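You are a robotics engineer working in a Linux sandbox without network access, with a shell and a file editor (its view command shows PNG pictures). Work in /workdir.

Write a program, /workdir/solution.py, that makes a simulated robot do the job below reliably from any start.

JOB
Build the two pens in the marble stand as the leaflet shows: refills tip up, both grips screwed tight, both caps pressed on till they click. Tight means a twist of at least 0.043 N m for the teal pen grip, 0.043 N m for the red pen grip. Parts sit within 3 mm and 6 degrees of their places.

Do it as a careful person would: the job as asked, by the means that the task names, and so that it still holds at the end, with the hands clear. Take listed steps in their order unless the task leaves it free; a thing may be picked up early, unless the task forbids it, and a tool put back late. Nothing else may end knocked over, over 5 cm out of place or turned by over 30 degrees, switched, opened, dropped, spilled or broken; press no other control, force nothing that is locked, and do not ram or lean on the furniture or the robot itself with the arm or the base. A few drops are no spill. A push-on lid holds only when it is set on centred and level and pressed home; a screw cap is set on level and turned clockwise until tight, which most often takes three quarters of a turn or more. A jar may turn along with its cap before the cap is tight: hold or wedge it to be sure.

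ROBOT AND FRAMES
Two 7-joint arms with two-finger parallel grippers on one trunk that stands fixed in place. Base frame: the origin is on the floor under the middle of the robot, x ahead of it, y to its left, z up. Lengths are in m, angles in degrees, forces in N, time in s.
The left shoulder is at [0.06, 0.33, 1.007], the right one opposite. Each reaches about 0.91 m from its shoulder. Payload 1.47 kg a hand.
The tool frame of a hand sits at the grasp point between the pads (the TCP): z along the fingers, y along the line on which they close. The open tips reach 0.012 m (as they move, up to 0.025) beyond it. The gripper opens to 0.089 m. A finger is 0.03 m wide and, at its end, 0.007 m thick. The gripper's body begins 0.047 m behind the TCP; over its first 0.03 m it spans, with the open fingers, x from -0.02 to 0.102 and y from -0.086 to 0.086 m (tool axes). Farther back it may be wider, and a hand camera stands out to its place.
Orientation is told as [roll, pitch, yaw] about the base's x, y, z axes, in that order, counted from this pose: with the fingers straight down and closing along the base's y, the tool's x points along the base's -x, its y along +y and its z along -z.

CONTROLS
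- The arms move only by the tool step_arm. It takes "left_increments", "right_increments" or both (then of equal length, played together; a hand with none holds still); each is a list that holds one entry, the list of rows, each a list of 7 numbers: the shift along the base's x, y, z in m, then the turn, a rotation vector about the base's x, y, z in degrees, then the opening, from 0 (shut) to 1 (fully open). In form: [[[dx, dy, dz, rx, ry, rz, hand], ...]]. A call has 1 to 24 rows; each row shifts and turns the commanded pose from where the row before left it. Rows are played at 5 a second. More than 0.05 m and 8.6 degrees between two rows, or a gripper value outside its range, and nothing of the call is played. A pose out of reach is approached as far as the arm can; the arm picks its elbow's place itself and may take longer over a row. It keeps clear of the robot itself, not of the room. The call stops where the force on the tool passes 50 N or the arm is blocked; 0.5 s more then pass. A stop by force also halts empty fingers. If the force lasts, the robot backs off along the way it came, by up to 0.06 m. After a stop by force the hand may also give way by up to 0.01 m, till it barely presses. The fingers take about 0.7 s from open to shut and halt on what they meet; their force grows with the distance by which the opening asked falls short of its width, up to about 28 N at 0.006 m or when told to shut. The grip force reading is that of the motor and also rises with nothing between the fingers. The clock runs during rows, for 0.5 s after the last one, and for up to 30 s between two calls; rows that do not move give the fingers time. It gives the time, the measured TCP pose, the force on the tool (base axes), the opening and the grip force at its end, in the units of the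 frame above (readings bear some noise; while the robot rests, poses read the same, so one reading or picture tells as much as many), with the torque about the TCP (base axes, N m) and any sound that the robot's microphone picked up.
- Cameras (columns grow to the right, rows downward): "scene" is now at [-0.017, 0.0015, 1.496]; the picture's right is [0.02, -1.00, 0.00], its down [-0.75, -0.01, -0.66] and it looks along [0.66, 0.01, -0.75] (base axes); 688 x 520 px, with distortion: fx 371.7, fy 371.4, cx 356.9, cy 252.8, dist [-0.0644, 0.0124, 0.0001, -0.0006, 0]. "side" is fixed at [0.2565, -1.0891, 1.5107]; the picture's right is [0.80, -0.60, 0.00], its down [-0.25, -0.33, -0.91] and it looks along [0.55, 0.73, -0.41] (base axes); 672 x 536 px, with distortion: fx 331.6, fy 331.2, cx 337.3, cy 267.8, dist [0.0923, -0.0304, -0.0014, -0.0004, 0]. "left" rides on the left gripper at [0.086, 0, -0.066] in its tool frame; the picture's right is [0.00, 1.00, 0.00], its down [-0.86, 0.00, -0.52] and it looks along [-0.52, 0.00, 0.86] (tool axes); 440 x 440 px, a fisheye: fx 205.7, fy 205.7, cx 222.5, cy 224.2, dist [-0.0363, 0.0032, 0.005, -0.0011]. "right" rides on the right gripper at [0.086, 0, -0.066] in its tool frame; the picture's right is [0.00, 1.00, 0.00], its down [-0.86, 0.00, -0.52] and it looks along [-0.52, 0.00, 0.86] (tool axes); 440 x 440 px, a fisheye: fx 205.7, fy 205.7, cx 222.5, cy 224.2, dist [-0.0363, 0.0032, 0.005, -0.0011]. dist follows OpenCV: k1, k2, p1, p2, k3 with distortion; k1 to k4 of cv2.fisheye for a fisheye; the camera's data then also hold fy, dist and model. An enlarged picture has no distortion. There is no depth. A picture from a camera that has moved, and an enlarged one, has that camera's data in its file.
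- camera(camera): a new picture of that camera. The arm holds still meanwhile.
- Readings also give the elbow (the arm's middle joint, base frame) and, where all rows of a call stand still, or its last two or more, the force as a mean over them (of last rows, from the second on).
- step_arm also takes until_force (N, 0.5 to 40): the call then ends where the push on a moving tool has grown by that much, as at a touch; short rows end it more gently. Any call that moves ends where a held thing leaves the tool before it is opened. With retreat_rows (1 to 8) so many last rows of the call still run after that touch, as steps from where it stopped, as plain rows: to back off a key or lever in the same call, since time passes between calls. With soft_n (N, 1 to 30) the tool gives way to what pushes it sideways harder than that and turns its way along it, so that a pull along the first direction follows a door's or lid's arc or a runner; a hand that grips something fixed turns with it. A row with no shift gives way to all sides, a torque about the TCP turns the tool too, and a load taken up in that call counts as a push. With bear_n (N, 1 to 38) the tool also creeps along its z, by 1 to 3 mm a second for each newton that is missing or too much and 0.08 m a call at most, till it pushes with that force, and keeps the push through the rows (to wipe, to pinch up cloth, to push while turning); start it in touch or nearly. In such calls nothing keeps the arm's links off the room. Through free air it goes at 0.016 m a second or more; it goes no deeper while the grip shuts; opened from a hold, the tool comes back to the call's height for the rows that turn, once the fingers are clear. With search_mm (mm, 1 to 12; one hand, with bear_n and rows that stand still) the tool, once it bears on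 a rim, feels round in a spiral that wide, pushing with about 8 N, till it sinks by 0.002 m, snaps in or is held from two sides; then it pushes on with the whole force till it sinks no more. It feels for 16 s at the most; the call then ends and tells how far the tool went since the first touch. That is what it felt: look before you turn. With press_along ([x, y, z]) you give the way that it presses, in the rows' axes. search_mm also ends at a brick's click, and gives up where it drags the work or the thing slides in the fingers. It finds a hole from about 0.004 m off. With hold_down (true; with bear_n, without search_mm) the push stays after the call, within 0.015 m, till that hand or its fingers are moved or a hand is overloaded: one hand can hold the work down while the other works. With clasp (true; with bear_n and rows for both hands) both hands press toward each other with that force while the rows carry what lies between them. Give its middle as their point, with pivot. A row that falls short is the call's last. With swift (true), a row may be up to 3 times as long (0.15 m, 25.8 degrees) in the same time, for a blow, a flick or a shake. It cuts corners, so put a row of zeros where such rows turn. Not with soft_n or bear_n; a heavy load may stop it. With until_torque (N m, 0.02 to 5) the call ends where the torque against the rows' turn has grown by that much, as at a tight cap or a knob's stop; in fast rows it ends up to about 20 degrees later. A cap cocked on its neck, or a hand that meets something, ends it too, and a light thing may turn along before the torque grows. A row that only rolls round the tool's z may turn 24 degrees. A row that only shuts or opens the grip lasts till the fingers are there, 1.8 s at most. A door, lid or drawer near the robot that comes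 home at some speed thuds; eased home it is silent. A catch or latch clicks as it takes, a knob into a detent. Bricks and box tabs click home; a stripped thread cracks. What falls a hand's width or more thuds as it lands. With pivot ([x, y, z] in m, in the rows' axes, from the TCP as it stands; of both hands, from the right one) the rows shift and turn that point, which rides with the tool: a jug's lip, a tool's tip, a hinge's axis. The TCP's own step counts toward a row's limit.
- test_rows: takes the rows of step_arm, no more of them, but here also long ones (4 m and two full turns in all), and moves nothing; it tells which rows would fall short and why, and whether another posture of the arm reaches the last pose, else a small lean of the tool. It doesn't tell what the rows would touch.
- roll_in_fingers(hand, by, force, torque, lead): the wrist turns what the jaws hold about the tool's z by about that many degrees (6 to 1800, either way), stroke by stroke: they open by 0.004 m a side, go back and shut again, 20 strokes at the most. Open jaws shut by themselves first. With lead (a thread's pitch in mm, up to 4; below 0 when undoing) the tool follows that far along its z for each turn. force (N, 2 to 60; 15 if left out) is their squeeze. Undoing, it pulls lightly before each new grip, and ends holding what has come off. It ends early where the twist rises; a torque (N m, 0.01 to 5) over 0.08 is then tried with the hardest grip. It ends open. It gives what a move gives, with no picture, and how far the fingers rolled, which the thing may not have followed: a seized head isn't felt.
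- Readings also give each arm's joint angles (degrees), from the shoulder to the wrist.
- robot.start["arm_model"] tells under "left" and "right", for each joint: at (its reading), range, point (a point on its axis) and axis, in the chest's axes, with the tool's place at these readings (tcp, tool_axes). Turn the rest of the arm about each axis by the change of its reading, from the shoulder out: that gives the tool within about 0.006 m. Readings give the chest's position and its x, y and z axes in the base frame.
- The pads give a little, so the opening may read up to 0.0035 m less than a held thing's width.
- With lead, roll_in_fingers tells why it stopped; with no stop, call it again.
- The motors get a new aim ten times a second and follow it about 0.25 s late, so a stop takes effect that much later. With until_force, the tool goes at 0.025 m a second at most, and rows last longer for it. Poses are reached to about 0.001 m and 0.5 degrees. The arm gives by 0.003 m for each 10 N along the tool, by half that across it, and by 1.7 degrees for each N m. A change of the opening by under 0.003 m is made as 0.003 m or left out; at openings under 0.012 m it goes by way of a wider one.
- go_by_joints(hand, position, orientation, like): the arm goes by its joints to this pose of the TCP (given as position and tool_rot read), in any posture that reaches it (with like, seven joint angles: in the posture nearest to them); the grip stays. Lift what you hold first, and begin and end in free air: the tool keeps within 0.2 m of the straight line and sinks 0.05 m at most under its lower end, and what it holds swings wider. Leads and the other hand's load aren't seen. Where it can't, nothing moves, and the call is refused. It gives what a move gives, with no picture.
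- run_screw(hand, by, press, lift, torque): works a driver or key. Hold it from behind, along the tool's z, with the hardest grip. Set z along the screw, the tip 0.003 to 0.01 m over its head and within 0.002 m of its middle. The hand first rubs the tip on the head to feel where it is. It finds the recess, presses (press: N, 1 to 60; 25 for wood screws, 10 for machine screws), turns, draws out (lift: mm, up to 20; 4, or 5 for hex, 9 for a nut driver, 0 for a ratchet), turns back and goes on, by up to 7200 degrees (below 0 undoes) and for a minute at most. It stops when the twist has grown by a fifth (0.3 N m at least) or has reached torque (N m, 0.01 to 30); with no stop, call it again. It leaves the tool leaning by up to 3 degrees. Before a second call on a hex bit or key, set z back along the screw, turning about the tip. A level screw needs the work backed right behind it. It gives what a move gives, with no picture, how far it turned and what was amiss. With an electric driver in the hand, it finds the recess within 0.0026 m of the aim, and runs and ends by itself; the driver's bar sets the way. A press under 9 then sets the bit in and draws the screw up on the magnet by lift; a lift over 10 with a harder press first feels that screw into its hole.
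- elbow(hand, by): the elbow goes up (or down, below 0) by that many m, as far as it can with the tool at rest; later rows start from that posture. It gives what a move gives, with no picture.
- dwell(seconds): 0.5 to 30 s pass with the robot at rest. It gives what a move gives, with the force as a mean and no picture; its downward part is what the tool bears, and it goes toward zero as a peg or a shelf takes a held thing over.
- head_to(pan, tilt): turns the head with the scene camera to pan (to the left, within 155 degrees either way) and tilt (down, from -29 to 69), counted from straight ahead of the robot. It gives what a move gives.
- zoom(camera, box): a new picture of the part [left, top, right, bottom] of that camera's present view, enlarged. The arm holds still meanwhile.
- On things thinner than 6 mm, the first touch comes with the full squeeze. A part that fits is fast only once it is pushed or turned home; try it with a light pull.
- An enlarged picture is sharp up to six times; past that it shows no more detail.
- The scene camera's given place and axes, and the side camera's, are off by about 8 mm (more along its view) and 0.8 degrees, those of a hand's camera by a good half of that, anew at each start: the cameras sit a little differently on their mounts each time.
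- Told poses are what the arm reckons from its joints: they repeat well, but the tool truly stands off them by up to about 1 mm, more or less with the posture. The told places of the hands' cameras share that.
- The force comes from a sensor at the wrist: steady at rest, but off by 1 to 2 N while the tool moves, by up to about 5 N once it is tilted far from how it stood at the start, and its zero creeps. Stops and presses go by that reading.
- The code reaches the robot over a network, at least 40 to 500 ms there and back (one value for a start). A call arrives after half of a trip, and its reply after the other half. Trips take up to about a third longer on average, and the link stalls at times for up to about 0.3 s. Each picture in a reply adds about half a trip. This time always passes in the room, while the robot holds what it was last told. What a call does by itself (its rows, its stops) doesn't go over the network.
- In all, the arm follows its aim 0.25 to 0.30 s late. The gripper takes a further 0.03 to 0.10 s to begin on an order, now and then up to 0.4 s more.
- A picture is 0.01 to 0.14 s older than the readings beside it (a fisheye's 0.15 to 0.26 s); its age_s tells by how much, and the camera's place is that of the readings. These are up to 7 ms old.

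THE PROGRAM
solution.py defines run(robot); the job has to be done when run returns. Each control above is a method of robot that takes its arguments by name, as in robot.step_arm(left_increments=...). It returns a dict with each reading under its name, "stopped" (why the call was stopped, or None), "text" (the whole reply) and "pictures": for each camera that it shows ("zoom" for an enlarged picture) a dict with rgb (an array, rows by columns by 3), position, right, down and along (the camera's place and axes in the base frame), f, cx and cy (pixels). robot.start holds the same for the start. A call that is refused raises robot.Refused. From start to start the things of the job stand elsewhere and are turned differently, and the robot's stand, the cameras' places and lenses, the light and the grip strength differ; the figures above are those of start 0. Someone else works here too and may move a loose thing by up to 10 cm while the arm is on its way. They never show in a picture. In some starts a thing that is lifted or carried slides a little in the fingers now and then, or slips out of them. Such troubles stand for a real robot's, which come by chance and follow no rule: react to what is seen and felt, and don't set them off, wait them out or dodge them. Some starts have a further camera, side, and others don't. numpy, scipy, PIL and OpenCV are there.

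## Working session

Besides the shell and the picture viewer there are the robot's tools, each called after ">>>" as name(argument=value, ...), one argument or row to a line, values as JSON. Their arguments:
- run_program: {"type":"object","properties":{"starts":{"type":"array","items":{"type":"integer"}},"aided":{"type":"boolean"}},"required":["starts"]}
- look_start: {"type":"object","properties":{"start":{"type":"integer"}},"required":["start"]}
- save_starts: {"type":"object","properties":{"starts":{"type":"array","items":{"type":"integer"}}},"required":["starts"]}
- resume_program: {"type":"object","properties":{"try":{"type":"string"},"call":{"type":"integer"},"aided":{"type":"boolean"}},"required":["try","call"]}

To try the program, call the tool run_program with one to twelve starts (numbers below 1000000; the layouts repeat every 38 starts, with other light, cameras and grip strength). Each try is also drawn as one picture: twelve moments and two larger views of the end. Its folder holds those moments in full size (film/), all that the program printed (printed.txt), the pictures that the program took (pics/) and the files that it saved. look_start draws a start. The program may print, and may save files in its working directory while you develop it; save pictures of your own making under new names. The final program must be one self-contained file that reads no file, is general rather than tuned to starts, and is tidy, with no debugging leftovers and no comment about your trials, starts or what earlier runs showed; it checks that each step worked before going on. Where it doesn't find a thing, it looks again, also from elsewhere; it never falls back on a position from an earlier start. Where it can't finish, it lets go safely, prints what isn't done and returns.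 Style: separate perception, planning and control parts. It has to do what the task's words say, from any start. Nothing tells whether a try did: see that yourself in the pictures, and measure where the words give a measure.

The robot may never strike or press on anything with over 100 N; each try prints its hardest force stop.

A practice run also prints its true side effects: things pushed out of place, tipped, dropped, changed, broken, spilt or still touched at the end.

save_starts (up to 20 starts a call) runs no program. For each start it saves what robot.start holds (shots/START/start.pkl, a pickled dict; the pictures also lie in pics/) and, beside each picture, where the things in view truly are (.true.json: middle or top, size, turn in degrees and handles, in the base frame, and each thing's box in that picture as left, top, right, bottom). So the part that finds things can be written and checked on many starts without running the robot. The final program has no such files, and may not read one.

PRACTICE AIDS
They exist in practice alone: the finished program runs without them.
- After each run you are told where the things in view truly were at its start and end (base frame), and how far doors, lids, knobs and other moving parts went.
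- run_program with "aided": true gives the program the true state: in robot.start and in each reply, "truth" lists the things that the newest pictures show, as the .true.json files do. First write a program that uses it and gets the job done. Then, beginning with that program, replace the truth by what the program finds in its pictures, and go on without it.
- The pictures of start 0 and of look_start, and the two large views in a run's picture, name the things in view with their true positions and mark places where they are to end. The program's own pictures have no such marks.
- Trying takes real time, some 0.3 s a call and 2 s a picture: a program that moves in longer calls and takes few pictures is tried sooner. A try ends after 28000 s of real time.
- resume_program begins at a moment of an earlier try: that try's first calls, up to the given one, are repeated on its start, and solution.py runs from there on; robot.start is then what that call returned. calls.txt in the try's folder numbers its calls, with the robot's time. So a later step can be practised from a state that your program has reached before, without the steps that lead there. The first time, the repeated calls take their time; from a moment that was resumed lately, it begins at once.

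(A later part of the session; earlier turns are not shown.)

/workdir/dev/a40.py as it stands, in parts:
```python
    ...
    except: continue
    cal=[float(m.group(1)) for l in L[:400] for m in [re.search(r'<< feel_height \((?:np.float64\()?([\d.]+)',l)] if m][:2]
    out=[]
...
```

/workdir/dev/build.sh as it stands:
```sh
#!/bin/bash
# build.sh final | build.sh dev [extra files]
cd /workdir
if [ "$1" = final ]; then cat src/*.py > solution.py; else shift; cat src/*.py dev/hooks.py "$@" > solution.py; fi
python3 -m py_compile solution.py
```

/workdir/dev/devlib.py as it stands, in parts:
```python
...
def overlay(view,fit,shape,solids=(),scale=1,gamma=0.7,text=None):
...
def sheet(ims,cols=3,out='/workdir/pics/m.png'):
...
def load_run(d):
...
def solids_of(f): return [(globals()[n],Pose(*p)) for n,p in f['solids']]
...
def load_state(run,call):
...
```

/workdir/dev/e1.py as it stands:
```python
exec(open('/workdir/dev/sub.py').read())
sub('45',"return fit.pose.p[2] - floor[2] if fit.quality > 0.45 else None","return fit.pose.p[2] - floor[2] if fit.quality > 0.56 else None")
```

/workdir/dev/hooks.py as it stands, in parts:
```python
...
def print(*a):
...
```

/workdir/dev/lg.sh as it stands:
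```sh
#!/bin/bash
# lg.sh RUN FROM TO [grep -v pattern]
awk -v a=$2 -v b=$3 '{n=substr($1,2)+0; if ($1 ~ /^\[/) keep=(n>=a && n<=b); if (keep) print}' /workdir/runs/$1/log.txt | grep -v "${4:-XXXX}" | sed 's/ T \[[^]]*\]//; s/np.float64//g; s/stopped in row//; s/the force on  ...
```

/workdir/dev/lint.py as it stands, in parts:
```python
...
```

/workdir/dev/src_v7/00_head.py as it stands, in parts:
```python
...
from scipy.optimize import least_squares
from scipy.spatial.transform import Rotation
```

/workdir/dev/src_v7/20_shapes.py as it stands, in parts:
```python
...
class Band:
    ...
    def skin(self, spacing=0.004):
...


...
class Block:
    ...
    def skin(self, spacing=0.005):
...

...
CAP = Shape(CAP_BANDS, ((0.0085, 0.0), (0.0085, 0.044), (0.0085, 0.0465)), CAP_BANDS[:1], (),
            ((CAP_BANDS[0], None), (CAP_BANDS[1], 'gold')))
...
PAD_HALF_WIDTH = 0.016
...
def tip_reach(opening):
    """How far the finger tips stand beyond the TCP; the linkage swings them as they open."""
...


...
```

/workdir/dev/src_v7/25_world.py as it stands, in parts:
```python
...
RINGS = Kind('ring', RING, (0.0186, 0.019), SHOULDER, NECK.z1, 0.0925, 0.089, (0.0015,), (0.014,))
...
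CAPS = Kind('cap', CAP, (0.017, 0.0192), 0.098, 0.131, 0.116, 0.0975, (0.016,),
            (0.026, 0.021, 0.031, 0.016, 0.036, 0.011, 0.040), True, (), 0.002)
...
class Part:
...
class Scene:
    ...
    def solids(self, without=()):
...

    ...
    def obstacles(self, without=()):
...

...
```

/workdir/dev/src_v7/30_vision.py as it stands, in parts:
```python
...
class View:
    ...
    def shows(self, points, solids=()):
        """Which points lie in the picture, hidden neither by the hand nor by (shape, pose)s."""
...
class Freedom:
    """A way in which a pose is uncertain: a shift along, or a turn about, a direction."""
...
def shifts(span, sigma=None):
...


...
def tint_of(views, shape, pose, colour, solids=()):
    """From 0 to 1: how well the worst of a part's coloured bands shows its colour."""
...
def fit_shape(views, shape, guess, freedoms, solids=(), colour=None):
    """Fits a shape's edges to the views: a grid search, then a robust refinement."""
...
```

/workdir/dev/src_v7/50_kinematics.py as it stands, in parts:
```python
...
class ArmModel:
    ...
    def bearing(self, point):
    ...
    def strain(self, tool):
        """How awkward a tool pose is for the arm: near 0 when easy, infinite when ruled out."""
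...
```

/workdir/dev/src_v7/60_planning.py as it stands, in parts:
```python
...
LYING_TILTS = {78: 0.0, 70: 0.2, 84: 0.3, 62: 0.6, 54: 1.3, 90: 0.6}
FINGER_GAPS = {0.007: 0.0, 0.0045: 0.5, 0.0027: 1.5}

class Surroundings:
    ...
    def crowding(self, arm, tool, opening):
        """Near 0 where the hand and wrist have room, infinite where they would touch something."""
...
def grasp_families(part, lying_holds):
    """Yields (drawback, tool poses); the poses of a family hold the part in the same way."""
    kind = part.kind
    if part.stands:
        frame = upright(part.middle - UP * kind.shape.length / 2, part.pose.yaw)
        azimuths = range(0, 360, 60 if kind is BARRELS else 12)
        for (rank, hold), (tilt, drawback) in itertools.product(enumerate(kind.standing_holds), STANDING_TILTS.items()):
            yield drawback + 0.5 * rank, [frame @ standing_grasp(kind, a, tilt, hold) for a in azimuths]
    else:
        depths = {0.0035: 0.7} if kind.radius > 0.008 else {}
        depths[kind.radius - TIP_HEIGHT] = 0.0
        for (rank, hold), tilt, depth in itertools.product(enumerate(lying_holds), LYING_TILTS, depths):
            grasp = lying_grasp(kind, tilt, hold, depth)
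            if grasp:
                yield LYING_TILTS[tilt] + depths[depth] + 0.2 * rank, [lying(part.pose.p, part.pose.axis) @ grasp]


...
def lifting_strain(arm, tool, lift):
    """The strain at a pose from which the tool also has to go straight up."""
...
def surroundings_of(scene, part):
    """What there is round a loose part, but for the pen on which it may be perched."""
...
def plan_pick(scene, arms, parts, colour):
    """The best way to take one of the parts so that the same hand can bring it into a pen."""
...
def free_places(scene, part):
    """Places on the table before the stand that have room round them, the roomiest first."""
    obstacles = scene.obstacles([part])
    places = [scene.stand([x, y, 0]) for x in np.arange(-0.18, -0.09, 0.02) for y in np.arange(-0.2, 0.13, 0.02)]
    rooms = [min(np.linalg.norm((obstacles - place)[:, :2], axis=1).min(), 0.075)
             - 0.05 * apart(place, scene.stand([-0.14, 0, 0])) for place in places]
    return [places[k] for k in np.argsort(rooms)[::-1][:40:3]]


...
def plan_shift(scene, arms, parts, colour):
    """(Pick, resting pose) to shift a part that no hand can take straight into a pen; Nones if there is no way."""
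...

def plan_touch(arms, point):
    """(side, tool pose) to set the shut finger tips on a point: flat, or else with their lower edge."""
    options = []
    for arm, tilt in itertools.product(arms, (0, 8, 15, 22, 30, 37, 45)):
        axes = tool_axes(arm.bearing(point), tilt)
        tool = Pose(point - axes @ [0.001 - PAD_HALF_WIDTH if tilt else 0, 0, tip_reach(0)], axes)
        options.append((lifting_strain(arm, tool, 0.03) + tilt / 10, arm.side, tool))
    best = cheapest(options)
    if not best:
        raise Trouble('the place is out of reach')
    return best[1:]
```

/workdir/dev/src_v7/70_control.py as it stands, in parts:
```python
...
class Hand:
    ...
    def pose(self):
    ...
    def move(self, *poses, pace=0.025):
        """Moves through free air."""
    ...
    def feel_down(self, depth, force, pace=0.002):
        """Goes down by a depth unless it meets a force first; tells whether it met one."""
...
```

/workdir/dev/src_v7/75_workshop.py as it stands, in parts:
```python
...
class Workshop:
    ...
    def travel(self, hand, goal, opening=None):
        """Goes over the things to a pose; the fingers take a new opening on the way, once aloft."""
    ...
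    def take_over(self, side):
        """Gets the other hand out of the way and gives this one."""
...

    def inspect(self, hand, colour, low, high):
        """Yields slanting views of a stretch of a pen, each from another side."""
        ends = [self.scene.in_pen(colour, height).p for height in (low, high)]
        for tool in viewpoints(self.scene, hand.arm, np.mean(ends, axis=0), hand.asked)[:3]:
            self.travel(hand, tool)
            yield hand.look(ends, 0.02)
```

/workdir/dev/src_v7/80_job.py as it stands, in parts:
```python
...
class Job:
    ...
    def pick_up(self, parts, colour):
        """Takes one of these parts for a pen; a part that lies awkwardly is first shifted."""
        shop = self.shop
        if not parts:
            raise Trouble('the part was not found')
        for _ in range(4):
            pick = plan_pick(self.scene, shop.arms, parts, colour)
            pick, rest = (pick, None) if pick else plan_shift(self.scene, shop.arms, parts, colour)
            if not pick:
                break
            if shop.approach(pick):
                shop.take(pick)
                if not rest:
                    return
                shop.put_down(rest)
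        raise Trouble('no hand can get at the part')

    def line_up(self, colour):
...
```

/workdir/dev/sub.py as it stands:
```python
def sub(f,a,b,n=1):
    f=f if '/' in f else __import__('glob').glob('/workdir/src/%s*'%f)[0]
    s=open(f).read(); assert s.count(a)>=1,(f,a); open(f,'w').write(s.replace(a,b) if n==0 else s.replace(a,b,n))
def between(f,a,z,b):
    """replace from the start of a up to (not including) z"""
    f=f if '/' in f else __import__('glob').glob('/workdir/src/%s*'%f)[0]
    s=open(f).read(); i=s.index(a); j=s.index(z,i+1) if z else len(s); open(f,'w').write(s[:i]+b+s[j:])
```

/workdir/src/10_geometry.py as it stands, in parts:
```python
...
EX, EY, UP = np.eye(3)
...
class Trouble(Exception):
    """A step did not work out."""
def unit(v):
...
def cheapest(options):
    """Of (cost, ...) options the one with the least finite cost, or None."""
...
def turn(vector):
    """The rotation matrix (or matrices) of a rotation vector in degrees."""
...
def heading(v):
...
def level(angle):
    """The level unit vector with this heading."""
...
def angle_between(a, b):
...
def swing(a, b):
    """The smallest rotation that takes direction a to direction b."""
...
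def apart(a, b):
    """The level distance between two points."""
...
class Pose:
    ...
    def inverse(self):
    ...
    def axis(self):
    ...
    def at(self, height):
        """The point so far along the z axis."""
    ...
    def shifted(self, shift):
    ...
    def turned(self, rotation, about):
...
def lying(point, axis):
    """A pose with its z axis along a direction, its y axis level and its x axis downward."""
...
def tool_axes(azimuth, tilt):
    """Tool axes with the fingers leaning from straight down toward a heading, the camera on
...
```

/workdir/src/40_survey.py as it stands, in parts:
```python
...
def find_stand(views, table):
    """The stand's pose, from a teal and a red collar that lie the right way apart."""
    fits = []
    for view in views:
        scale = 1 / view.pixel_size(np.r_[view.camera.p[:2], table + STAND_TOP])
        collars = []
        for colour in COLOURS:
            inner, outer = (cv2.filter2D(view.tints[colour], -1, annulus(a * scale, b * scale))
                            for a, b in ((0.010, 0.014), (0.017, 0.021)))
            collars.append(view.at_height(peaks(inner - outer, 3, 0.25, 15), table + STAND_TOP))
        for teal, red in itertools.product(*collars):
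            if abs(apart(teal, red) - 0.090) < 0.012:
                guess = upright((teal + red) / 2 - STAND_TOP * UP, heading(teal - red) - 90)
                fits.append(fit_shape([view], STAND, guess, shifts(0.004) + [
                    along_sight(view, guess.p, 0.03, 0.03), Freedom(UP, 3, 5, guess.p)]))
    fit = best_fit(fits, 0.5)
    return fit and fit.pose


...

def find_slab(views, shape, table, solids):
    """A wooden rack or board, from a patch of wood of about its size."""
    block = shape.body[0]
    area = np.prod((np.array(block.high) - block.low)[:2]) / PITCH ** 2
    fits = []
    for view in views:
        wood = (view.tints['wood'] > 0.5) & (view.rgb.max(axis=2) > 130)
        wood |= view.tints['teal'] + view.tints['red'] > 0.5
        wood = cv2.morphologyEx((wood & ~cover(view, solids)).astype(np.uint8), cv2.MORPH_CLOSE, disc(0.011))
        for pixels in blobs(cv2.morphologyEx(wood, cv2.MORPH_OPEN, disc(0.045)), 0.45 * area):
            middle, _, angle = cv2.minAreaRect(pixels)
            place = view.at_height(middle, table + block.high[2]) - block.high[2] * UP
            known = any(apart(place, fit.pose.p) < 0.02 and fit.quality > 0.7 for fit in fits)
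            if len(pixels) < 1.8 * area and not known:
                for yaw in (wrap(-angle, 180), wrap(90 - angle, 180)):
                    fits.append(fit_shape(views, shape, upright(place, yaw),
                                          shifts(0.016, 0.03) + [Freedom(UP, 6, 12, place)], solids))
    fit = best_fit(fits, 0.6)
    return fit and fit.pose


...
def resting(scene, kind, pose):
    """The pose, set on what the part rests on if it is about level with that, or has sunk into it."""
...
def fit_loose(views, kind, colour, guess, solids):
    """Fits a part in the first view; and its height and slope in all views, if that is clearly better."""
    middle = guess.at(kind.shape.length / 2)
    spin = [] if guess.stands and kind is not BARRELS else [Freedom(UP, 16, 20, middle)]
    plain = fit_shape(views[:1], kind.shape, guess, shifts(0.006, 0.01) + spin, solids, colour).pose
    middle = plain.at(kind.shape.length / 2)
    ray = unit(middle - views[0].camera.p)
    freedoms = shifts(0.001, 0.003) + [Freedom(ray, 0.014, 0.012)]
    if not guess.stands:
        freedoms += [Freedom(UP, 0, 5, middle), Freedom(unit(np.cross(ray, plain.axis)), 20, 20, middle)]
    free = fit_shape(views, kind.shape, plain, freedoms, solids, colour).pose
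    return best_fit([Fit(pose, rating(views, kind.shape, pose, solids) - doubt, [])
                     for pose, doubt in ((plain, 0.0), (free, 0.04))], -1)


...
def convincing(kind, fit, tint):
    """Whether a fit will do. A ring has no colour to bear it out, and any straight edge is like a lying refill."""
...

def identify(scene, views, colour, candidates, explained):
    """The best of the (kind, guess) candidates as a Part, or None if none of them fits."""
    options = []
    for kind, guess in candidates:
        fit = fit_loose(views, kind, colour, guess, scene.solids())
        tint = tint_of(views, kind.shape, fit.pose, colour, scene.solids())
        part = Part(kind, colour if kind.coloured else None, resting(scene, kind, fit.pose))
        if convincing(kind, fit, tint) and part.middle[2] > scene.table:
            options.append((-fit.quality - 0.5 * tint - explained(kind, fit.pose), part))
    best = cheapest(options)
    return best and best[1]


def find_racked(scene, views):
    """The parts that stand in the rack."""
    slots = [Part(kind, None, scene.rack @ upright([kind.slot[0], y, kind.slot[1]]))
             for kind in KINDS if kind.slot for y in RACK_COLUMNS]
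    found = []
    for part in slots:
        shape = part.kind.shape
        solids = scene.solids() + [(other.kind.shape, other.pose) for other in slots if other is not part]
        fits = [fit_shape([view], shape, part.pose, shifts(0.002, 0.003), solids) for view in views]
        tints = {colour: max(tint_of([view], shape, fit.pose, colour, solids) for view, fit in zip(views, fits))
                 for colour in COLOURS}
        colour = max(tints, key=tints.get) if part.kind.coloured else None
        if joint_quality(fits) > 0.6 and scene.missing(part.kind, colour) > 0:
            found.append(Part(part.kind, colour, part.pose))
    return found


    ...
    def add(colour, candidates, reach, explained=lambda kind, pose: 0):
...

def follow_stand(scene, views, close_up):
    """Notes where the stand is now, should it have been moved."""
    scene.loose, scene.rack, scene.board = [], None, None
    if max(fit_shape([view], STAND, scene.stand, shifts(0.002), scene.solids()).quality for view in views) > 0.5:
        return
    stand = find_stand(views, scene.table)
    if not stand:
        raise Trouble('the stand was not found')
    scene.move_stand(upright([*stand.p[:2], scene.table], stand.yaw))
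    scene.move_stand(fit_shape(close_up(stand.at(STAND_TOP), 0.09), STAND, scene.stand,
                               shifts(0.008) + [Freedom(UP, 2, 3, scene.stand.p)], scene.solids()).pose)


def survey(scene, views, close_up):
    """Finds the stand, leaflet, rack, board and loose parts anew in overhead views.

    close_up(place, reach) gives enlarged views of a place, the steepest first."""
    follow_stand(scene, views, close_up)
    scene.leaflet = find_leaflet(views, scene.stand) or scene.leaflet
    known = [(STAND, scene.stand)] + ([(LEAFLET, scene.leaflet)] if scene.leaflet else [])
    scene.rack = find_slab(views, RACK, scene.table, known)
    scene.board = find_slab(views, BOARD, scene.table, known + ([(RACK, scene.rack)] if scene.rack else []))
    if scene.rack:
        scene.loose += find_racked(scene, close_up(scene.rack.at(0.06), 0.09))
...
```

```bash
cd /workdir; cat > dev/t_id2.py <<'E'
exec(open('/workdir/dev/devlib.py').read())
ims=[]
for run,after,col in (('035_start305',50,'red'),('035_start305',605,'red'),('035_start313',560,'teal')):
    V,F=load_run(run)
    tr=None; seen=set()
    for f in F:
        if f['shape']=='CAP' and f['colour']==col and len(f['tags'])==2 and f['tags'][0]>after:
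            if seen and tuple(f['tags']) not in seen: break
            seen.add(tuple(f['tags'])); g=[h for h in F if h['n']==f['n']-1][0]; guess=Pose(*g['guess'])
            if guess.stands: continue
            views=[V[t] for t in f['tags']]; solids=solids_of(f); kind=CAPS
            tr=[t for v in views for t in v.truth if t['name']==col+' pen cap'][0]
            middle=guess.at(.024)
            plain=fit_shape(views[:1],CAP,guess,shifts(0.006,0.01)+[Freedom(UP,16,20,middle)],solids,col).pose
            free=Pose(*f['pose'])
            for nm,p in (('plain',plain),('free',free)):
                print(run[-3:],f['tags'],nm,((p.at(.024)-tr['centre'])*1e3).round(1),p.axis.round(2),'tilt',tr['tilt'],'tint %.2f'%tint_of(views,CAP,p,col,solids),[(round(fit_shape([v],CAP,p,shifts(.0015),solids).quality,2),round(v.shows(p(CAP.skin[::7]),solids).mean(),2)) for v in views])
    ims+=[(255*(v.rgb/255)**.8).astype('u1') for v in views]
sheet(ims,2)
E
python3 dev/t_id2.py | sed 's/np.float64//g'
```

```text
305 [64, 65] plain [ 0.7  0.7 -7.1] [ 0. -1.  0.] tilt 70 tint 0.49 [(0.56, (0.73)), (0.51, (0.7))]
305 [64, 65] free [-0.8 -0.7  1.6] [-0.03 -0.98  0.19] tilt 70 tint 0.85 [(0.6, (1.0)), (0.63, (1.0))]
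305 [64, 65] plain [ 0.7  4.6 -7.1] [-0.  1.  0.] tilt 70 tint 0.00 [(0.52, (0.9)), (0.52, (0.7))]
305 [64, 65] free [-1.4  3.3  4.3] [ 0.06  0.93 -0.37] tilt 70 tint 0.00 [(0.7, (1.0)), (0.7, (1.0))]
305 [64, 65] plain [-1.6  0.3  4.9] [ 0.02 -1.    0.  ] tilt 70 tint 0.89 [(0.52, (1.0)), (0.64, (1.0))]
305 [64, 65] free [-0.8 -0.6  1.5] [-0.03 -0.98  0.19] tilt 70 tint 0.84 [(0.61, (1.0)), (0.63, (1.0))]
305 [64, 65] plain [-1.7  4.4  4.9] [-0.02  1.    0.  ] tilt 70 tint 0.00 [(0.48, (1.0)), (0.58, (1.0))]
305 [64, 65] free [-1.4  3.3  4.3] [ 0.06  0.93 -0.37] tilt 70 tint 0.00 [(0.7, (1.0)), (0.7, (1.0))]
305 [614, 615] plain [ -0.1 -10.    0.9] [ 0.01 -1.    0.  ] tilt 90 tint 0.27 [(0.34, (0.77)), (0.43, (0.57))]
305 [614, 615] free [-0.7 -8.9 -2. ] [ 0.   -0.95 -0.31] tilt 90 tint 0.86 [(0.17, (0.73)), (0.84, (0.73))]
305 [614, 615] plain [-0.2 -6.   0.9] [-0.02  1.    0.  ] tilt 90 tint 0.00 [(0.34, (0.97)), (0.54, (0.57))]
305 [614, 615] free [-0.7 -4.7 -2.8] [-0.    0.91  0.41] tilt 90 tint 0.00 [(0.27, (0.97)), (0.58, (0.6))]
305 [614, 615] plain [ 0.8 -2.7 12.9] [ 0.01 -1.    0.  ] tilt 90 tint 0.63 [(0.5, (1.0)), (0.44, (0.83))]
305 [614, 615] free [-0.8 -1.7  8.2] [ 0.01 -0.96 -0.29] tilt 90 tint 0.81 [(0.48, (1.0)), (0.71, (0.83))]
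305 [614, 615] plain [ 0.8  1.5 12.9] [-0.  1.  0.] tilt 90 tint 0.00 [(0.45, (1.0)), (0.53, (0.63))]
305 [614, 615] free [ 0.3  3.2 10.8] [0.06 0.96 0.26] tilt 90 tint 0.00 [(0.43, (1.0)), (0.7, (0.63))]
313 [566, 567] plain [  2.9  -5.5 -12.3] [ 0.97 -0.25  0.  ] tilt 90 tint 0.27 [(0.38, (1.0)), (0.51, (1.0))]
313 [566, 567] free [ 1.9 -2.2 -1.1] [ 0.94 -0.19  0.29] tilt 90 tint 0.52 [(0.4, (1.0)), (0.61, (1.0))]
313 [566, 567] plain [  0.8  -4.2 -12.3] [-0.97  0.26  0.  ] tilt 90 tint 0.11 [(0.32, (1.0)), (0.46, (1.0))]
313 [566, 567] free [ -0.9  -2.8 -10.4] [-0.95  0.2  -0.24] tilt 90 tint 0.21 [(0.39, (1.0)), (0.78, (1.0))]
```

View /workdir/pics/m.png

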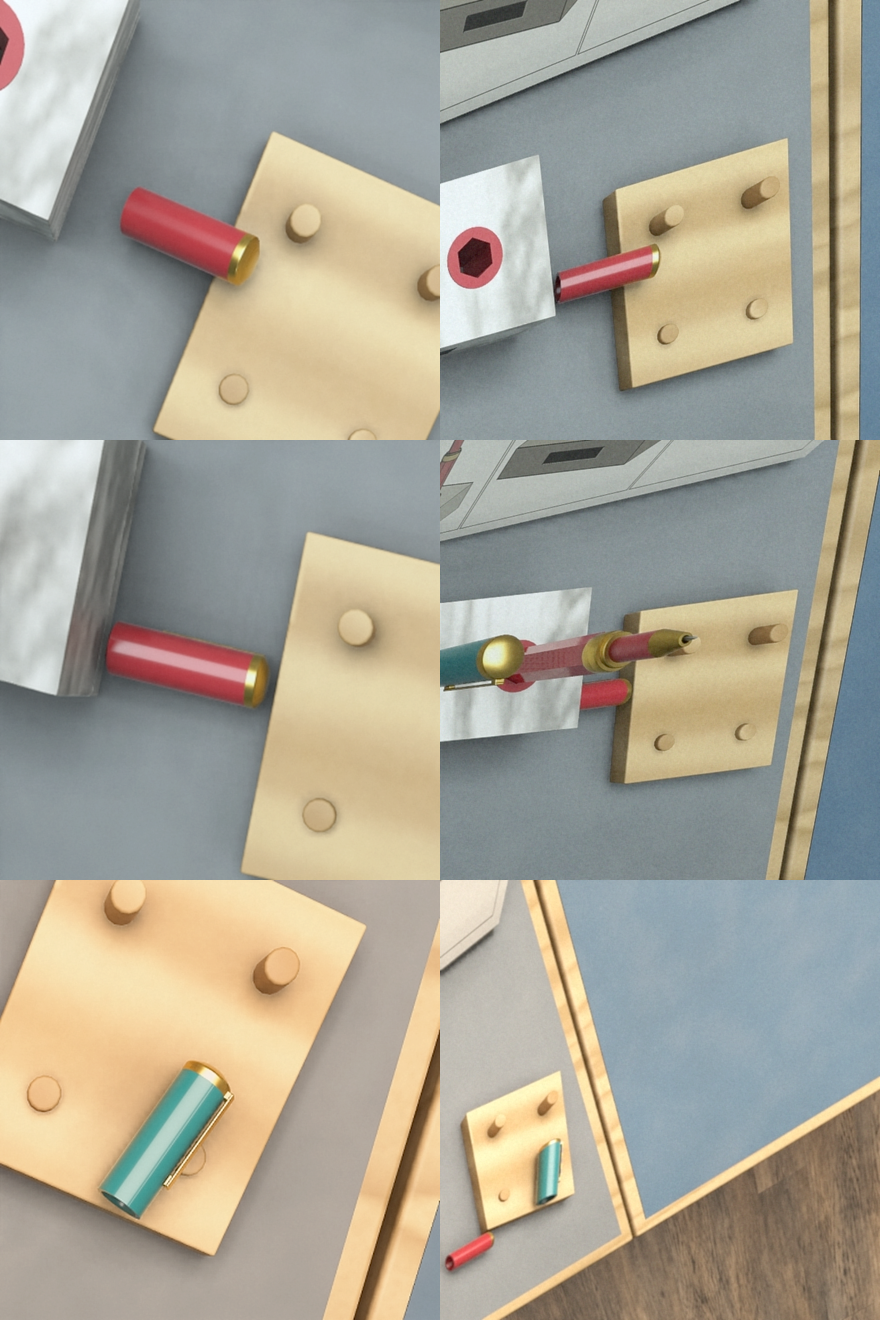

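```bash
cd /workdir; cat > /tmp/e.py <<'E'
exec(open('/workdir/dev/sub.py').read())
between('40','def identify(','def find_racked(','''def identify(scene, views, colour, candidates, explained):
    """The best of the (kind, guess) candidates as a Part, or None if none of them fits."""
    def rated(kind, guess):
        fit = fit_loose(views, kind, colour, guess, scene.solids())
        tint = tint_of(views, kind.shape, fit.pose, colour, scene.solids())
        part = Part(kind, colour if kind.coloured else None, resting(scene, kind, fit.pose))
        plausible = convincing(kind, fit, tint) and part.middle[2] > scene.table
        return -fit.quality - 0.5 * tint - explained(kind, fit.pose) if plausible else np.inf, part

    best = cheapest(rated(kind, guess) for kind, guess in candidates)
    for _ in range(2):
        best = best and cheapest([best, rated(best[1].kind, best[1].pose)])
    return best and best[1]


''')
sub('40','(free, 0.04)','(free, 0.02)')
E
python3 /tmp/e.py; python3 dev/t_survey.py /workdir/src/ /tmp/new.pkl 035_start305 035_start335 034_start266 035_start313
```

```text
37 found; mean err 1.37 time 18
035305 59 red pen cap 70 1.6 4.9 20
035305 170 brass ring 0 MISSED [0.53, 0.035, 0.768]
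035305 170 red pen cap 70 5.5 1.2 0
035305 170 FALSE ring [0.504, 0.05, 0.744]
035305 498 red pen cap 70 1.4 4.9 20
035305 611 red pen cap 90 8.9 -2.0 18
035313 296 pen refill 82 3.3 -8.8 8
```

```bash
cd /workdir; cat > /tmp/t.py <<'E'
exec(open('/workdir/dev/devlib.py').read())
ims=[]
V,F=load_run('035_start305')
for tags,c,ax in (((64,65),(.699,-.096,.756),(0,-.94,.34)),((614,615),(.694,-.080,.7485),(0,-1,0))):
    f=[f for f in F if tuple(f['tags'])==tags][0]; solids=solids_of(f); views=[V[t] for t in tags]
    p=lying(np.array(c)-.024*np.array(ax),np.array(ax,float))
    for v in views:
        ft=fit_shape([v],CAP,p,shifts(.0015),solids); print(tags,ft.quality,((ft.pose.p-p.p)*1e3).round(1)); ims.append(overlay(v,ft,CAP,solids))
    ft=fit_loose(views,CAPS,'red',p,solids); print('  loose',ft.quality,((ft.pose.at(.024)-c)*1e3).round(1),ft.pose.axis.round(2))
sheet(ims,2)
E
python3 /tmp/t.py
```

```text
(64, 65) 0.5114155251141552 [-1.1 -0.2  0. ]
(64, 65) 0.5864197530864198 [-0.6 -1.4  0. ]
  loose 0.8036279461279461 [-0.6 -0.2  0. ] [-0.06 -0.94  0.34]
(614, 615) 0.5530973451327433 [-0.4 -0.5  0. ]
(614, 615) 0.8472222222222222 [-1.1 -2.   0. ]
  loose 0.7932385743726512 [-0.2 -0.4  0. ] [ 0.01 -1.    0.  ]
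```

View /workdir/pics/m.png

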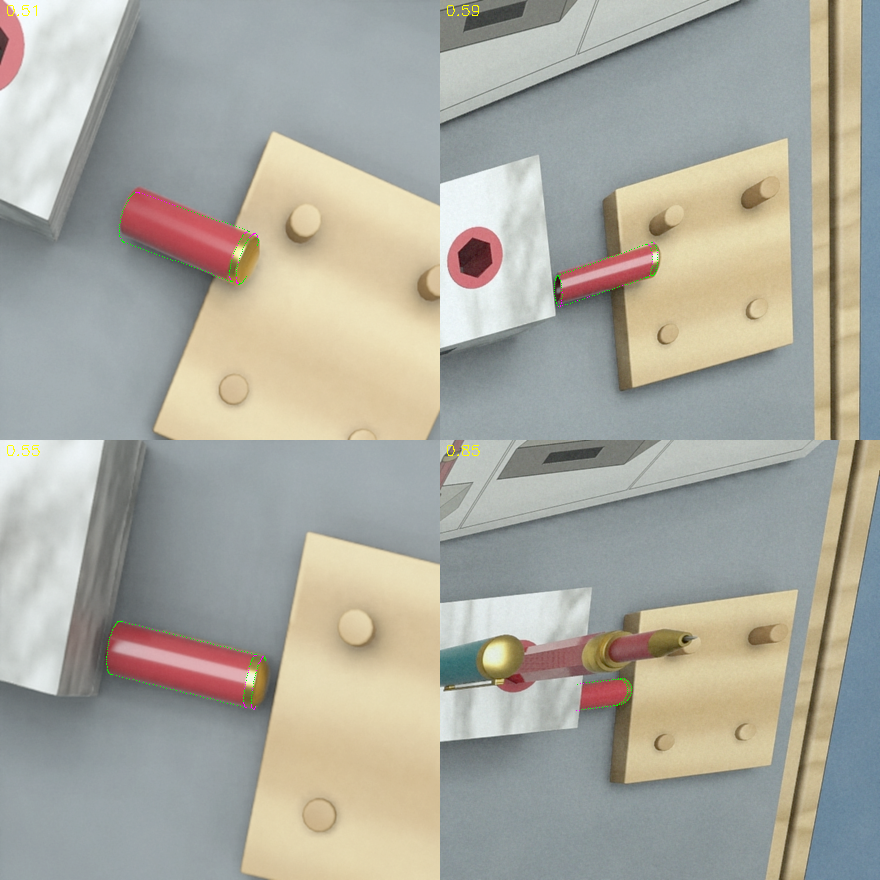

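```bash
cd /workdir; cat > /tmp/e.py <<'E'
exec(open('/workdir/dev/sub.py').read())
sub('40','''    for _ in range(2):
        best = best and cheapest([best, rated(best[1].kind, best[1].pose)])
    return best and best[1]
''','''    if best and not best[1].stands:
        kind, pose, middle = best[1].kind, best[1].pose, best[1].middle
        for slope in (0, 0.3, -0.3):
            sloping = pose.turned(swing(pose.axis, unit(pose.axis * [1, 1, 0]) + slope * UP), middle)
            best = cheapest([best, rated(kind, resting(scene, kind, sloping))])
    return best and best[1]
''')
sub('40','guess, shifts(0.006, 0.01) + spin','guess, shifts(0.008, 0.01) + spin')
E
python3 /tmp/e.py; python3 dev/t_survey.py /workdir/src/ /tmp/new.pkl 035_start305 035_start313
```

```text
23 found; mean err 1.40 time 16
035305 170 brass ring 0 MISSED [0.53, 0.035, 0.768]
035305 170 FALSE ring [0.504, 0.05, 0.744]
035313 147 teal pen cap 90 8.3 -5.3 13
035313 147 red pen cap 90 3.2 0.7 0
```

```bash
cd /workdir; rm -rf /tmp/srcA; cp -r src /tmp/srcA; (python3 dev/t_survey.py /tmp/srcA/ /tmp/new.pkl 035 034 028 > /tmp/new.txt 2>&1; python3 dev/t_survey.py /workdir/dev/src_v7/ /tmp/old.pkl 035 034 028 > /tmp/old.txt 2>&1; echo finished > /tmp/done1) > /dev/null 2>&1 &
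sleep 1; grep -A8 "<< survey" runs/035_start313/log.txt | grep "'stand'" | cut -c1-260 | head -5
```

```text
      [('stand', [720.0, -115.4, 740.2], -0.0), ('leaflet', [803.2, -132.9, 740.2], 0.3), ('rack', [633.2, 108.5, 740.2], -0.9), ('board', [622.5, -294.2, 740.2], -10.8)]
      [('stand', [720.0, -115.4, 740.2], -0.0), ('leaflet', [801.8, -134.0, 740.2], 0.3), ('rack', [633.6, 108.5, 740.2], -0.9), ('board', [622.4, -294.6, 740.2], -10.7)]
      [('stand', [720.0, -115.4, 740.2], -0.0), ('leaflet', [800.9, -134.7, 740.2], 0.4), ('rack', [629.0, 108.3, 740.2], -0.7), ('board', [622.5, -294.7, 740.2], -10.6)]
      [('stand', [720.0, -115.4, 740.2], -0.0), ('leaflet', [803.2, -133.1, 740.2], 0.3), ('rack', [633.1, 108.5, 740.2], -0.9)]
      [('stand', [720.0, -115.4, 740.2], -0.0), ('leaflet', [801.8, -134.0, 740.2], 0.3), ('rack', [633.5, 108.6, 740.2], -0.8), ('board', [622.2, -294.7, 740.2], -10.8)]
```

```bash
cd /workdir; cat > /tmp/e.py <<'E'
exec(open('/workdir/dev/sub.py').read())
sub('00','from scipy.spatial.transform','from scipy.spatial import KDTree\nfrom scipy.spatial.transform')
between('60','def plan_touch(',None,'''def touching(point, azimuth, tilt):
    """The tool pose with the shut finger tips on a point: flat, or else with their lower edge."""
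    axes = tool_axes(azimuth, tilt)
    return Pose(point - axes @ [0.001 - PAD_HALF_WIDTH if tilt else 0, 0, tip_reach(0)], axes)


def plan_touch(arms, point):
    """(side, tool pose) to set the shut finger tips on a point, as upright as the reach allows."""
    options = []
    for arm, tilt in itertools.product(arms, (0, 8, 15, 22, 30, 37, 45)):
        tool = touching(point, arm.bearing(point), tilt)
        options.append((lifting_strain(arm, tool, 0.03) + tilt / 10, arm.side, tool))
    best = cheapest(options)
    if not best:
        raise Trouble('the place is out of reach')
    return best[1:]


def ways_out(scene, part, obstacles):
    """Level shifts that take a part away from the obstacles and toward the front, the best first."""
    plan = KDTree(obstacles[:, :2])

    def cost(shift):
        rooms = [plan.query((part.skin + share * shift)[:, :2])[0].min() for share in (0.25, 0.5, 0.75, 1)]
        return 0.1 * apart(part.middle + shift, scene.stand(OPEN_TABLE)) - np.minimum(rooms, 0.02).mean()

    return sorted((0.045 * level(angle) for angle in range(0, 360, 20)), key=cost)


def plan_drag(scene, arms, parts):
    """(side, tool pose, shift) to draw a part into the open with the shut finger tips set on top of it, or None."""
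    for part in parts:
        around, axis = surroundings_of(scene, part), part.pose.axis
        top = np.r_[part.middle[:2], part.skin[:, 2].max()]
        for shift in ways_out(scene, part, around.points)[:4]:
            lead = unit(shift) * part.kind.radius if part.stands else axis * (axis @ unit(shift)) * part.kind.shape.length / 2
            options = []
            for arm, aside, tilt in itertools.product(arms, range(-90, 91, 10), (15, 30, 45, 55, 62, 67)):
                tool = touching(top + 0.6 * lead * [1, 1, 0], arm.bearing(top) + aside, tilt)
                cost = lifting_strain(arm, tool, 0.03) + arm.strain(tool.shifted(shift))
                if np.isfinite(cost):
                    cost += sum(around.crowding(arm, tool.shifted(share * shift), 0) for share in (0, 0.5, 1))
                    options.append((cost, arm.side, tool, shift))
            if cheapest(options):
                return cheapest(options)[1:]
    return None
''')
sub('60','''            lead = unit(shift) * part.kind.radius if part.stands else axis * (axis @ unit(shift)) * part.kind.shape.length / 2
''','''            way = unit(shift)
            lead = way * part.kind.radius if part.stands else axis * (axis @ way) * part.kind.shape.length / 2
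''')
sub('60','apart(place, scene.stand([-0.14, 0, 0]))','apart(place, scene.stand(OPEN_TABLE))')
sub('60','''FINGER_GAPS =''','''OPEN_TABLE = (-0.14, 0, 0)  # from the stand: where both hands get at things best
FINGER_GAPS =''')
sub('60','''    kind = part.kind
    if part.stands:
        frame =''','''    kind = part.kind
    if part.stands and part.pose.axis[2] < 0:
        return
    if part.stands:
        frame =''')
sub('60','''the poses of a family hold the part in the same way."""''','''the poses of a family hold the part in the same way.
    A part that stands on its head has none."""''')
sub('75','''    def inspect(self''','''    def drag(self, side, tool, shift):
        """Sets the shut finger tips lightly on a part and draws it along."""
        hand = self.take_over(side)
        self.travel(hand, tool.shifted(0.015 * UP), 0.0)
        if hand.feel_down(0.022, 3):
            hand.move(hand.aim.shifted(shift), pace=0.004)

    def inspect(self''')
sub('80','''        raise Trouble('no hand can get at the part')
''','''        drag = plan_drag(self.scene, shop.arms, parts)
        if drag:
            shop.drag(*drag)
        raise Trouble('the part had to be drawn into the open first' if drag else 'no hand can get at the part')
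''')
sub('80','a part that lies awkwardly is first shifted."""','a part that lies awkwardly is first shifted or dragged."""')
sub('40','''def find_slab(views, shape, table, solids):
    """A wooden rack or board, from a patch of wood of about its size."""''','''def find_slab(views, shape, table, solids, last):
    """A wooden rack or board, where it was last seen or at a patch of wood of about its size."""''')
sub('40','''    fits = []
    for view in views:
        wood = (''','''    fits = [fit_shape(views, shape, last, shifts(0.006, 0.03) + [Freedom(UP, 3, 12, last.p)], solids)] if last else []
    for view in views:
        wood = (''')
sub('40','''    scene.loose, scene.rack, scene.board = [], None, None
''','')
sub('40','''    follow_stand(scene, views, close_up)
''','''    rack, board = scene.rack, scene.board
    scene.loose, scene.rack, scene.board = [], None, None
    follow_stand(scene, views, close_up)
''')
sub('40','RACK, scene.table, known)','RACK, scene.table, known, rack)')
sub('40','if scene.rack else []))\n','if scene.rack else []), board)\n')
E
python3 /tmp/e.py; dev/build.sh final; python3 dev/lint.py
cat > dev/t_drag.py <<'E'
exec(open('/workdir/dev/devlib.py').read())
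import time
for run,call,kind,mid,ax in (('035_start304',200,RINGS,None,None),('035_start337',200,RINGS,None,None),('035_start341',200,RINGS,None,None),('035_start310',228,RINGS,None,None),
    ('035_start335',250,RINGS,None,None),('035_start327',700,CAPS,None,None),('034_start263',1000,CAPS,None,None),('034_start266',700,CAPS,(.567,.029,.764),-1),('034_start283',545,CAPS,None,None),('034_start273',700,CAPS,None,None),('034_start267',700,CAPS,None,None)):
    sc,arms=load_state(run,call)
    if mid: sc.loose.append(Part(kind,'teal',Pose(np.array(mid)+.024*UP,turn(180*EX))))
    for p in [p for p in sc.loose if p.kind is kind]:
        t0=time.time(); d=plan_drag(sc,arms,[p]); t1=time.time()
        print(run[-3:],(sc.stand.inverse(p.middle)*1e3).round(),p.pose.axis.round(2),'pick',bool(plan_pick(sc,arms,[p],'red')),'shift',bool(plan_shift(sc,arms,[p],'red')[0]),'drag',d and (d[0],round(angle_between(d[1].axis,-UP)),round(heading(d[1].axis)),round(heading(d[2]))),'%.0fs'%(t1-t0))
E
python3 dev/t_drag.py
```

```text
undefined []
unused ['run']
long []
304 [-54. -56.   4.] [0. 0. 1.] pick False shift False drag ('left', 62, -46, 140) 2s
337 [-58.  41.   4.] [0. 0. 1.] pick False shift False drag ('right', 62, 34, -160) 1s
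341 [-56. -63.   9.] [-0.68  0.73 -0.  ] pick False shift False drag ('left', 62, -37, 160) 2s
310 [ 33. 119.   4.] [0. 0. 1.] pick True shift True drag ('left', 15, -27, 180) 1s
335 [ -9. -90.  50.] [-0.02  1.    0.07] pick True shift True drag ('right', 15, 15, -160) 2s
327 [ 26. -39.  64.] [0. 0. 1.] pick False shift False drag ('left', 30, -59, 60) 2s
263 [ 14. -55.  64.] [0. 0. 1.] pick False shift False drag ('right', 15, -39, -100) 1s
266 [-121.  -63.    8.] [-0.99 -0.14  0.  ] pick True shift True drag ('left', 15, -40, 100) 1s
266 [-103.   43.   24.] [ 0. -0. -1.] pick False shift False drag ('right', 15, 35, -140) 1s
283 [-185.   77.    8.] [-0.36 -0.93  0.  ] pick True shift True drag ('left', 62, -41, -60) 2s
273 [50. 92.  8.] [0.06 1.   0.  ] pick False shift False drag ('left', 55, -21, 100) 1s
273 [-110.  -37.    8.] [-0.9   0.44 -0.  ] pick True shift True drag ('left', 62, -37, 120) 1s
267 [ -21. -130.   19.] [ 0.01 -0.99  0.12] pick True shift True drag ('right', 15, 20, 180) 1s
267 [ 49. -72.   8.] [-0.06  1.    0.  ] pick False shift False drag None 4s
```

```bash
cd /workdir; cat dev/resume.sh dev/stop.py; sleep 500; cat /tmp/new.txt
```

```text
#!/bin/bash
# resume.sh RUN [CALL] [extra]: lists saved states, or builds a dev solution that resumes at CALL
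cd /workdir
python3 - "$@" <<'PY'
import pickle,sys,numpy as np
S=pickle.load(open('/workdir/runs/%s/dev.pkl'%sys.argv[1],'rb'))['states']
if len(sys.argv)<3: print({k:len(v['done']) for k,v in S.items()})
else: open('/workdir/dev/_resume.py','w').write('from numpy import array\nRESUME='+repr(S[int(sys.argv[2])])+'\n')
PY
[ -n "$2" ] && dev/build.sh dev dev/_resume.py $3

if RESUME: RESUME['skip_survey']=False
_init5=Job.__init__
def _init6(self,robot):
    _init5(self,robot)
    self.steps=[s for s in self.steps if s in self.done]+self.steps_left()[:1]
Job.__init__=_init6
```

```bash
cd /workdir; cat > dev/a52.py <<'E'
import re,sys,glob,pickle,numpy as np
# when the stand or rack moved, and during which step
for pre in sys.argv[1:]:
  for d in sorted(glob.glob('runs/%s*'%pre)):
    try: D=pickle.load(open(d+'/dev.pkl','rb')); L=open(d+'/log.txt').read()
    except Exception as e: continue
    steps=[(int(m.group(1)),m.group(2)) for m in re.finditer(r"\[(\d+) \d+\] >> ((?:fit|screw|press|turn_clip|recover) ?\w* ?\w*)",L)]
    V=D['views']; last={}; out=[]
    for k in sorted(V):
        for t in V[k]['truth']:
            n=t['name'].split()[-1]
            if n not in('stand','rack','board'): continue
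            c=np.array(t['centre'])
            if n in last and np.linalg.norm((c-last[n][0])[:2])>0.0015:
                out.append('%s %s %d-%d %s'%(n,((c-last[n][0])[:2]*1e3).round().astype(int).tolist(),last[n][1],k,[s for q,s in steps if q<k][-1])); last[n]=(c,k)
            elif n not in last or np.allclose(c,last[n][0]): last[n]=(c,k)
    if out: print(d[5:],'; '.join(out))
E
python3 dev/a52.py 027 028 033 034 035 | cut -c1-260
```

```text
027_start153 stand [-2, 0] 87-98 fit barrel teal
027_start158 stand [-3, -1] 109-120 fit barrel red
027_start165 rack [294, -824] 118-123 fit ring teal; rack [-294, 824] 125-136 fit ring teal
027_start172 board [-2, -2] 120-128 fit ring teal
027_start179 stand [-2, 0] 87-96 fit barrel teal
027_start184 board [-1, 2] 394-403 fit cap teal
028_start212 rack [271, -798] 160-165 fit ring teal; rack [-271, 798] 167-176 fit ring teal
033_start226 rack [266, -828] 115-119 fit ring teal; rack [-266, 828] 121-132 fit ring teal
033_start227 rack [300, -816] 460-466 fit cap teal; rack [-300, 816] 466-481 fit cap teal
033_start234 stand [-2, -1] 114-124 fit barrel red
034_start263 rack [251, -839] 440-447 fit cap teal; rack [-251, 839] 447-467 fit cap teal
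034_start279 rack [294, -824] 118-122 fit ring teal; rack [-294, 824] 124-135 fit ring teal
034_start283 stand [-2, -1] 110-121 fit barrel red
035_start305 stand [-2, -1] 110-121 fit barrel red
```

```bash
cd /workdir; for r in 035_start305:108:122 034_start283:108:122 033_start234:112:124; do IFS=: read s a b <<< $r; echo "== $s"; W=250 dev/lg.sh $s $a $b 'XXX' | sed 's/ q \[[^]]*\]//' | grep -v "fit[0-9]* BARREL \|>> "| cut -c1-235; done
```

```text
== 035_start305
[108 226]    . l 11  [700.4,-10.7,889.3] F [0.2,0.2,-0.1] op 0.0168 
[110 226] << find_in_hand ([698.2,-10.8,842.2],'guess',[698.9,-10.9,842.2],[('red pen barrel',[698.0,-11.0,841.0],-90.0,0)])
[110 226]   fit110 SOCKET q1.00 [720.1,-10.4,780.5] d [0.0,0.1,0.1] ax [0.0,0.0,57.3] yaw -0.1 [109]
[111 231]    . l 4  [722.0,-11.3,889.3] F [0.6,0.4,-0.4] op 0.0168 
[112 232]    . l 3 {'until_force': 3} [722.4,-11.4,878.2] F [0.1,0.2,-0.1] op 0.0168 
[113 234]    . l 2  [722.5,-9.8,878.6] F [0.4,0.1,0.1] op 0.0168 
[114 235]    . l 2  [722.4,-10.0,878.7] F [0.5,0.1,0.2] op 0.0168 
[115 237]    . l 19 {'until_force': 3} [722.0,-10.8,872.3] F [-0.2,0.7,-0.1] op 0.0168 {'stopped': ' 6 (left hand): FORCE
[116 239]    . l 16 {'until_force': 3} [722.2,-10.9,872.7] F [-0.7,1.0,1.0] op 0.0168 {'stopped': ' 3 (left hand): FORCE
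[117 258]    . l 3 {'bear_n': 8,'search_mm': 3.0,'press_along': [0,0,-1]} [716.6,-10.4,843.4] F [5.4,-2.4,8.0] op 0.0168 {'the left tool went since the first touch': [-0.0054,0.0004,-0.0005]}
[118 260]    . l 1 {'until_force': 3} [716.6,-10.2,843.4] F [0.6,0.2,0.5] op 0.0168 {'stopped': ' 1 (left hand): FORCE
[119 261]    . l 2  [716.6,-10.2,843.4] F [0.4,0.1,0.3] op 0.0314 
[120 264]    . l 12  [531.7,22.4,930.3] F [0.2,0.4,0.1] op 0.0314 
[121 264]   fit111 SOCKET q0.96 [717.7,-12.1,780.4] d [-2.4,-1.6,0.0] ax [0.0,0.0,57.3] yaw -0.1 [121]
[121 264] << find_on_pen ((0.1),[('red pen barrel',[717.0,-12.0,796.0],-91.0,0)])
[121 264] << plan_pick ('left','tilt',14,'held',[-8.6,-0.0,28.4],'gap',0.007,'az',-24)
[122 268]    . l 4  [614.1,28.2,929.8] F [0.4,0.2,0.3] op 0.0314 
== 034_start283
[108 206]    . l 14  [656.0,-140.9,889.1] F [0.3,-0.6,0.2] op 0.0167 
[110 206] << find_in_hand ([657.4,-140.5,841.9],'guess',[657.3,-140.4,841.9],[('red pen barrel',[658.0,-140.0,842.0],-150.0,1)])
[110 206]   fit100 SOCKET q1.00 [668.9,-160.5,780.0] d [-0.5,0.1,0.2] ax [0.0,0.0,57.3] yaw 0.0 [109]
[111 210]    . l 4  [666.7,-159.6,889.5] F [0.1,-0.6,0.1] op 0.0167 
[112 211]    . l 3 {'until_force': 3} [666.5,-158.8,878.3] F [0.3,-0.5,0.2] op 0.0167 
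[113 212]    . l 2  [667.7,-159.9,878.4] F [0.3,-0.9,0.0] op 0.0167 
[114 214]    . l 19 {'until_force': 3} [667.0,-159.4,872.4] F [0.6,-0.7,0.4] op 0.0167 {'stopped': ' 6 (left hand): FORCE
[115 215]    . l 16 {'until_force': 3} [667.6,-160.2,871.9] F [0.0,-0.3,-0.3] op 0.0167 {'stopped': ' 2 (left hand): FORCE
[116 234]    . l 3 {'bear_n': 8,'search_mm': 3.0,'press_along': [0,0,-1]} [665.2,-161.0,843.9] F [0.9,1.2,9.8] op 0.0167 {'the left tool went since the first touch': [-0.0025,-0.0009,-0.0001]}
[117 236]    . l 2 {'until_force': 3} [665.2,-160.8,843.9] F [0.1,-0.6,1.0] op 0.0167 {'stopped': ' 2 (left hand): FORCE
[118 237]    . l 2  [665.2,-160.8,843.8] F [0.5,-0.7,0.3] op 0.0312 
[119 240]    . l 12  [487.9,-118.6,929.1] F [0.4,-0.6,0.1] op 0.0312 
[120 242]    . l 3  [488.2,-118.7,928.9] F [0.5,-0.5,0.0] op 0.0312 
[121 242]   fit101 SOCKET q0.98 [667.5,-160.1,779.8] d [-1.8,0.5,0.0] ax [0.0,0.0,57.3] yaw 0.0 [121]
[121 242] << find_on_pen ((0.24),[('red pen barrel',[667.0,-161.0,796.0],-151.0,0)])
[121 242] << plan_pick ('right','tilt',14,'held',[-8.6,0.0,28.4],'gap',0.007,'az',36)
[122 249]    . l 24  [373.7,391.3,1119.1] F [0.8,-0.7,-0.5] op 0.0312 
== 033_start234
[112 223]    . l 6  [745.5,-60.2,889.9] F [0.1,0.6,-0.2] op 0.017 
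[114 223] << find_in_hand ([747.6,-60.9,841.6],'guess',[747.6,-61.0,841.6],[('red pen barrel',[748.0,-61.0,842.0],-90.0,0)])
[114 223]   fit100 SOCKET q1.00 [769.6,-60.1,779.9] d [0.1,-0.1,0.1] ax [0.0,0.0,57.3] yaw -0.0 [113]
[115 227]    . l 4  [767.6,-59.9,890.1] F [0.3,0.3,-0.2] op 0.017 
[116 229]    . l 3 {'until_force': 3} [767.6,-59.7,879.3] F [0.1,0.6,0.0] op 0.017 
[117 231]    . l 19 {'until_force': 3} [767.8,-59.8,873.4] F [-0.1,0.6,0.4] op 0.017 {'stopped': ' 6 (left hand): FORCE
[118 232]    . l 16 {'until_force': 3} [767.6,-59.7,873.0] F [0.2,0.3,-0.3] op 0.017 {'stopped': ' 3 (left hand): FORCE
[119 252]    . l 3 {'bear_n': 8,'search_mm': 3.0,'press_along': [0,0,-1]} [762.9,-59.0,844.4] F [8.6,-3.6,7.1] op 0.0166 {'the left tool went since the first touch': [-0.0045,0.0009,-0.0002]}
[120 253]    . l 2 {'until_force': 3} [762.7,-59.0,844.4] F [0.4,0.5,0.3] op 0.0166 {'stopped': ' 2 (left hand): FORCE
[121 255]    . l 2  [762.7,-59.0,844.4] F [-0.1,0.4,0.2] op 0.0311 
[122 258]    . l 12  [581.0,-26.4,930.4] F [-0.1,0.4,0.2] op 0.0311 
[123 260]    . l 3  [581.7,-26.1,929.1] F [-0.1,0.4,0.2] op 0.0311 
[124 260]   fit101 SOCKET q0.96 [768.0,-61.2,779.8] d [-1.5,-1.2,0.0] ax [0.0,0.0,57.3] yaw -0.0 [124]
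[124 260] << find_on_pen ((0.11),[('red pen barrel',[768.0,-61.0,796.0],-91.0,0)])
[124 260] << plan_pick ('right','tilt',30,'held',[-13.8,-0.0,28.0],'gap',0.007,'az',48)
```

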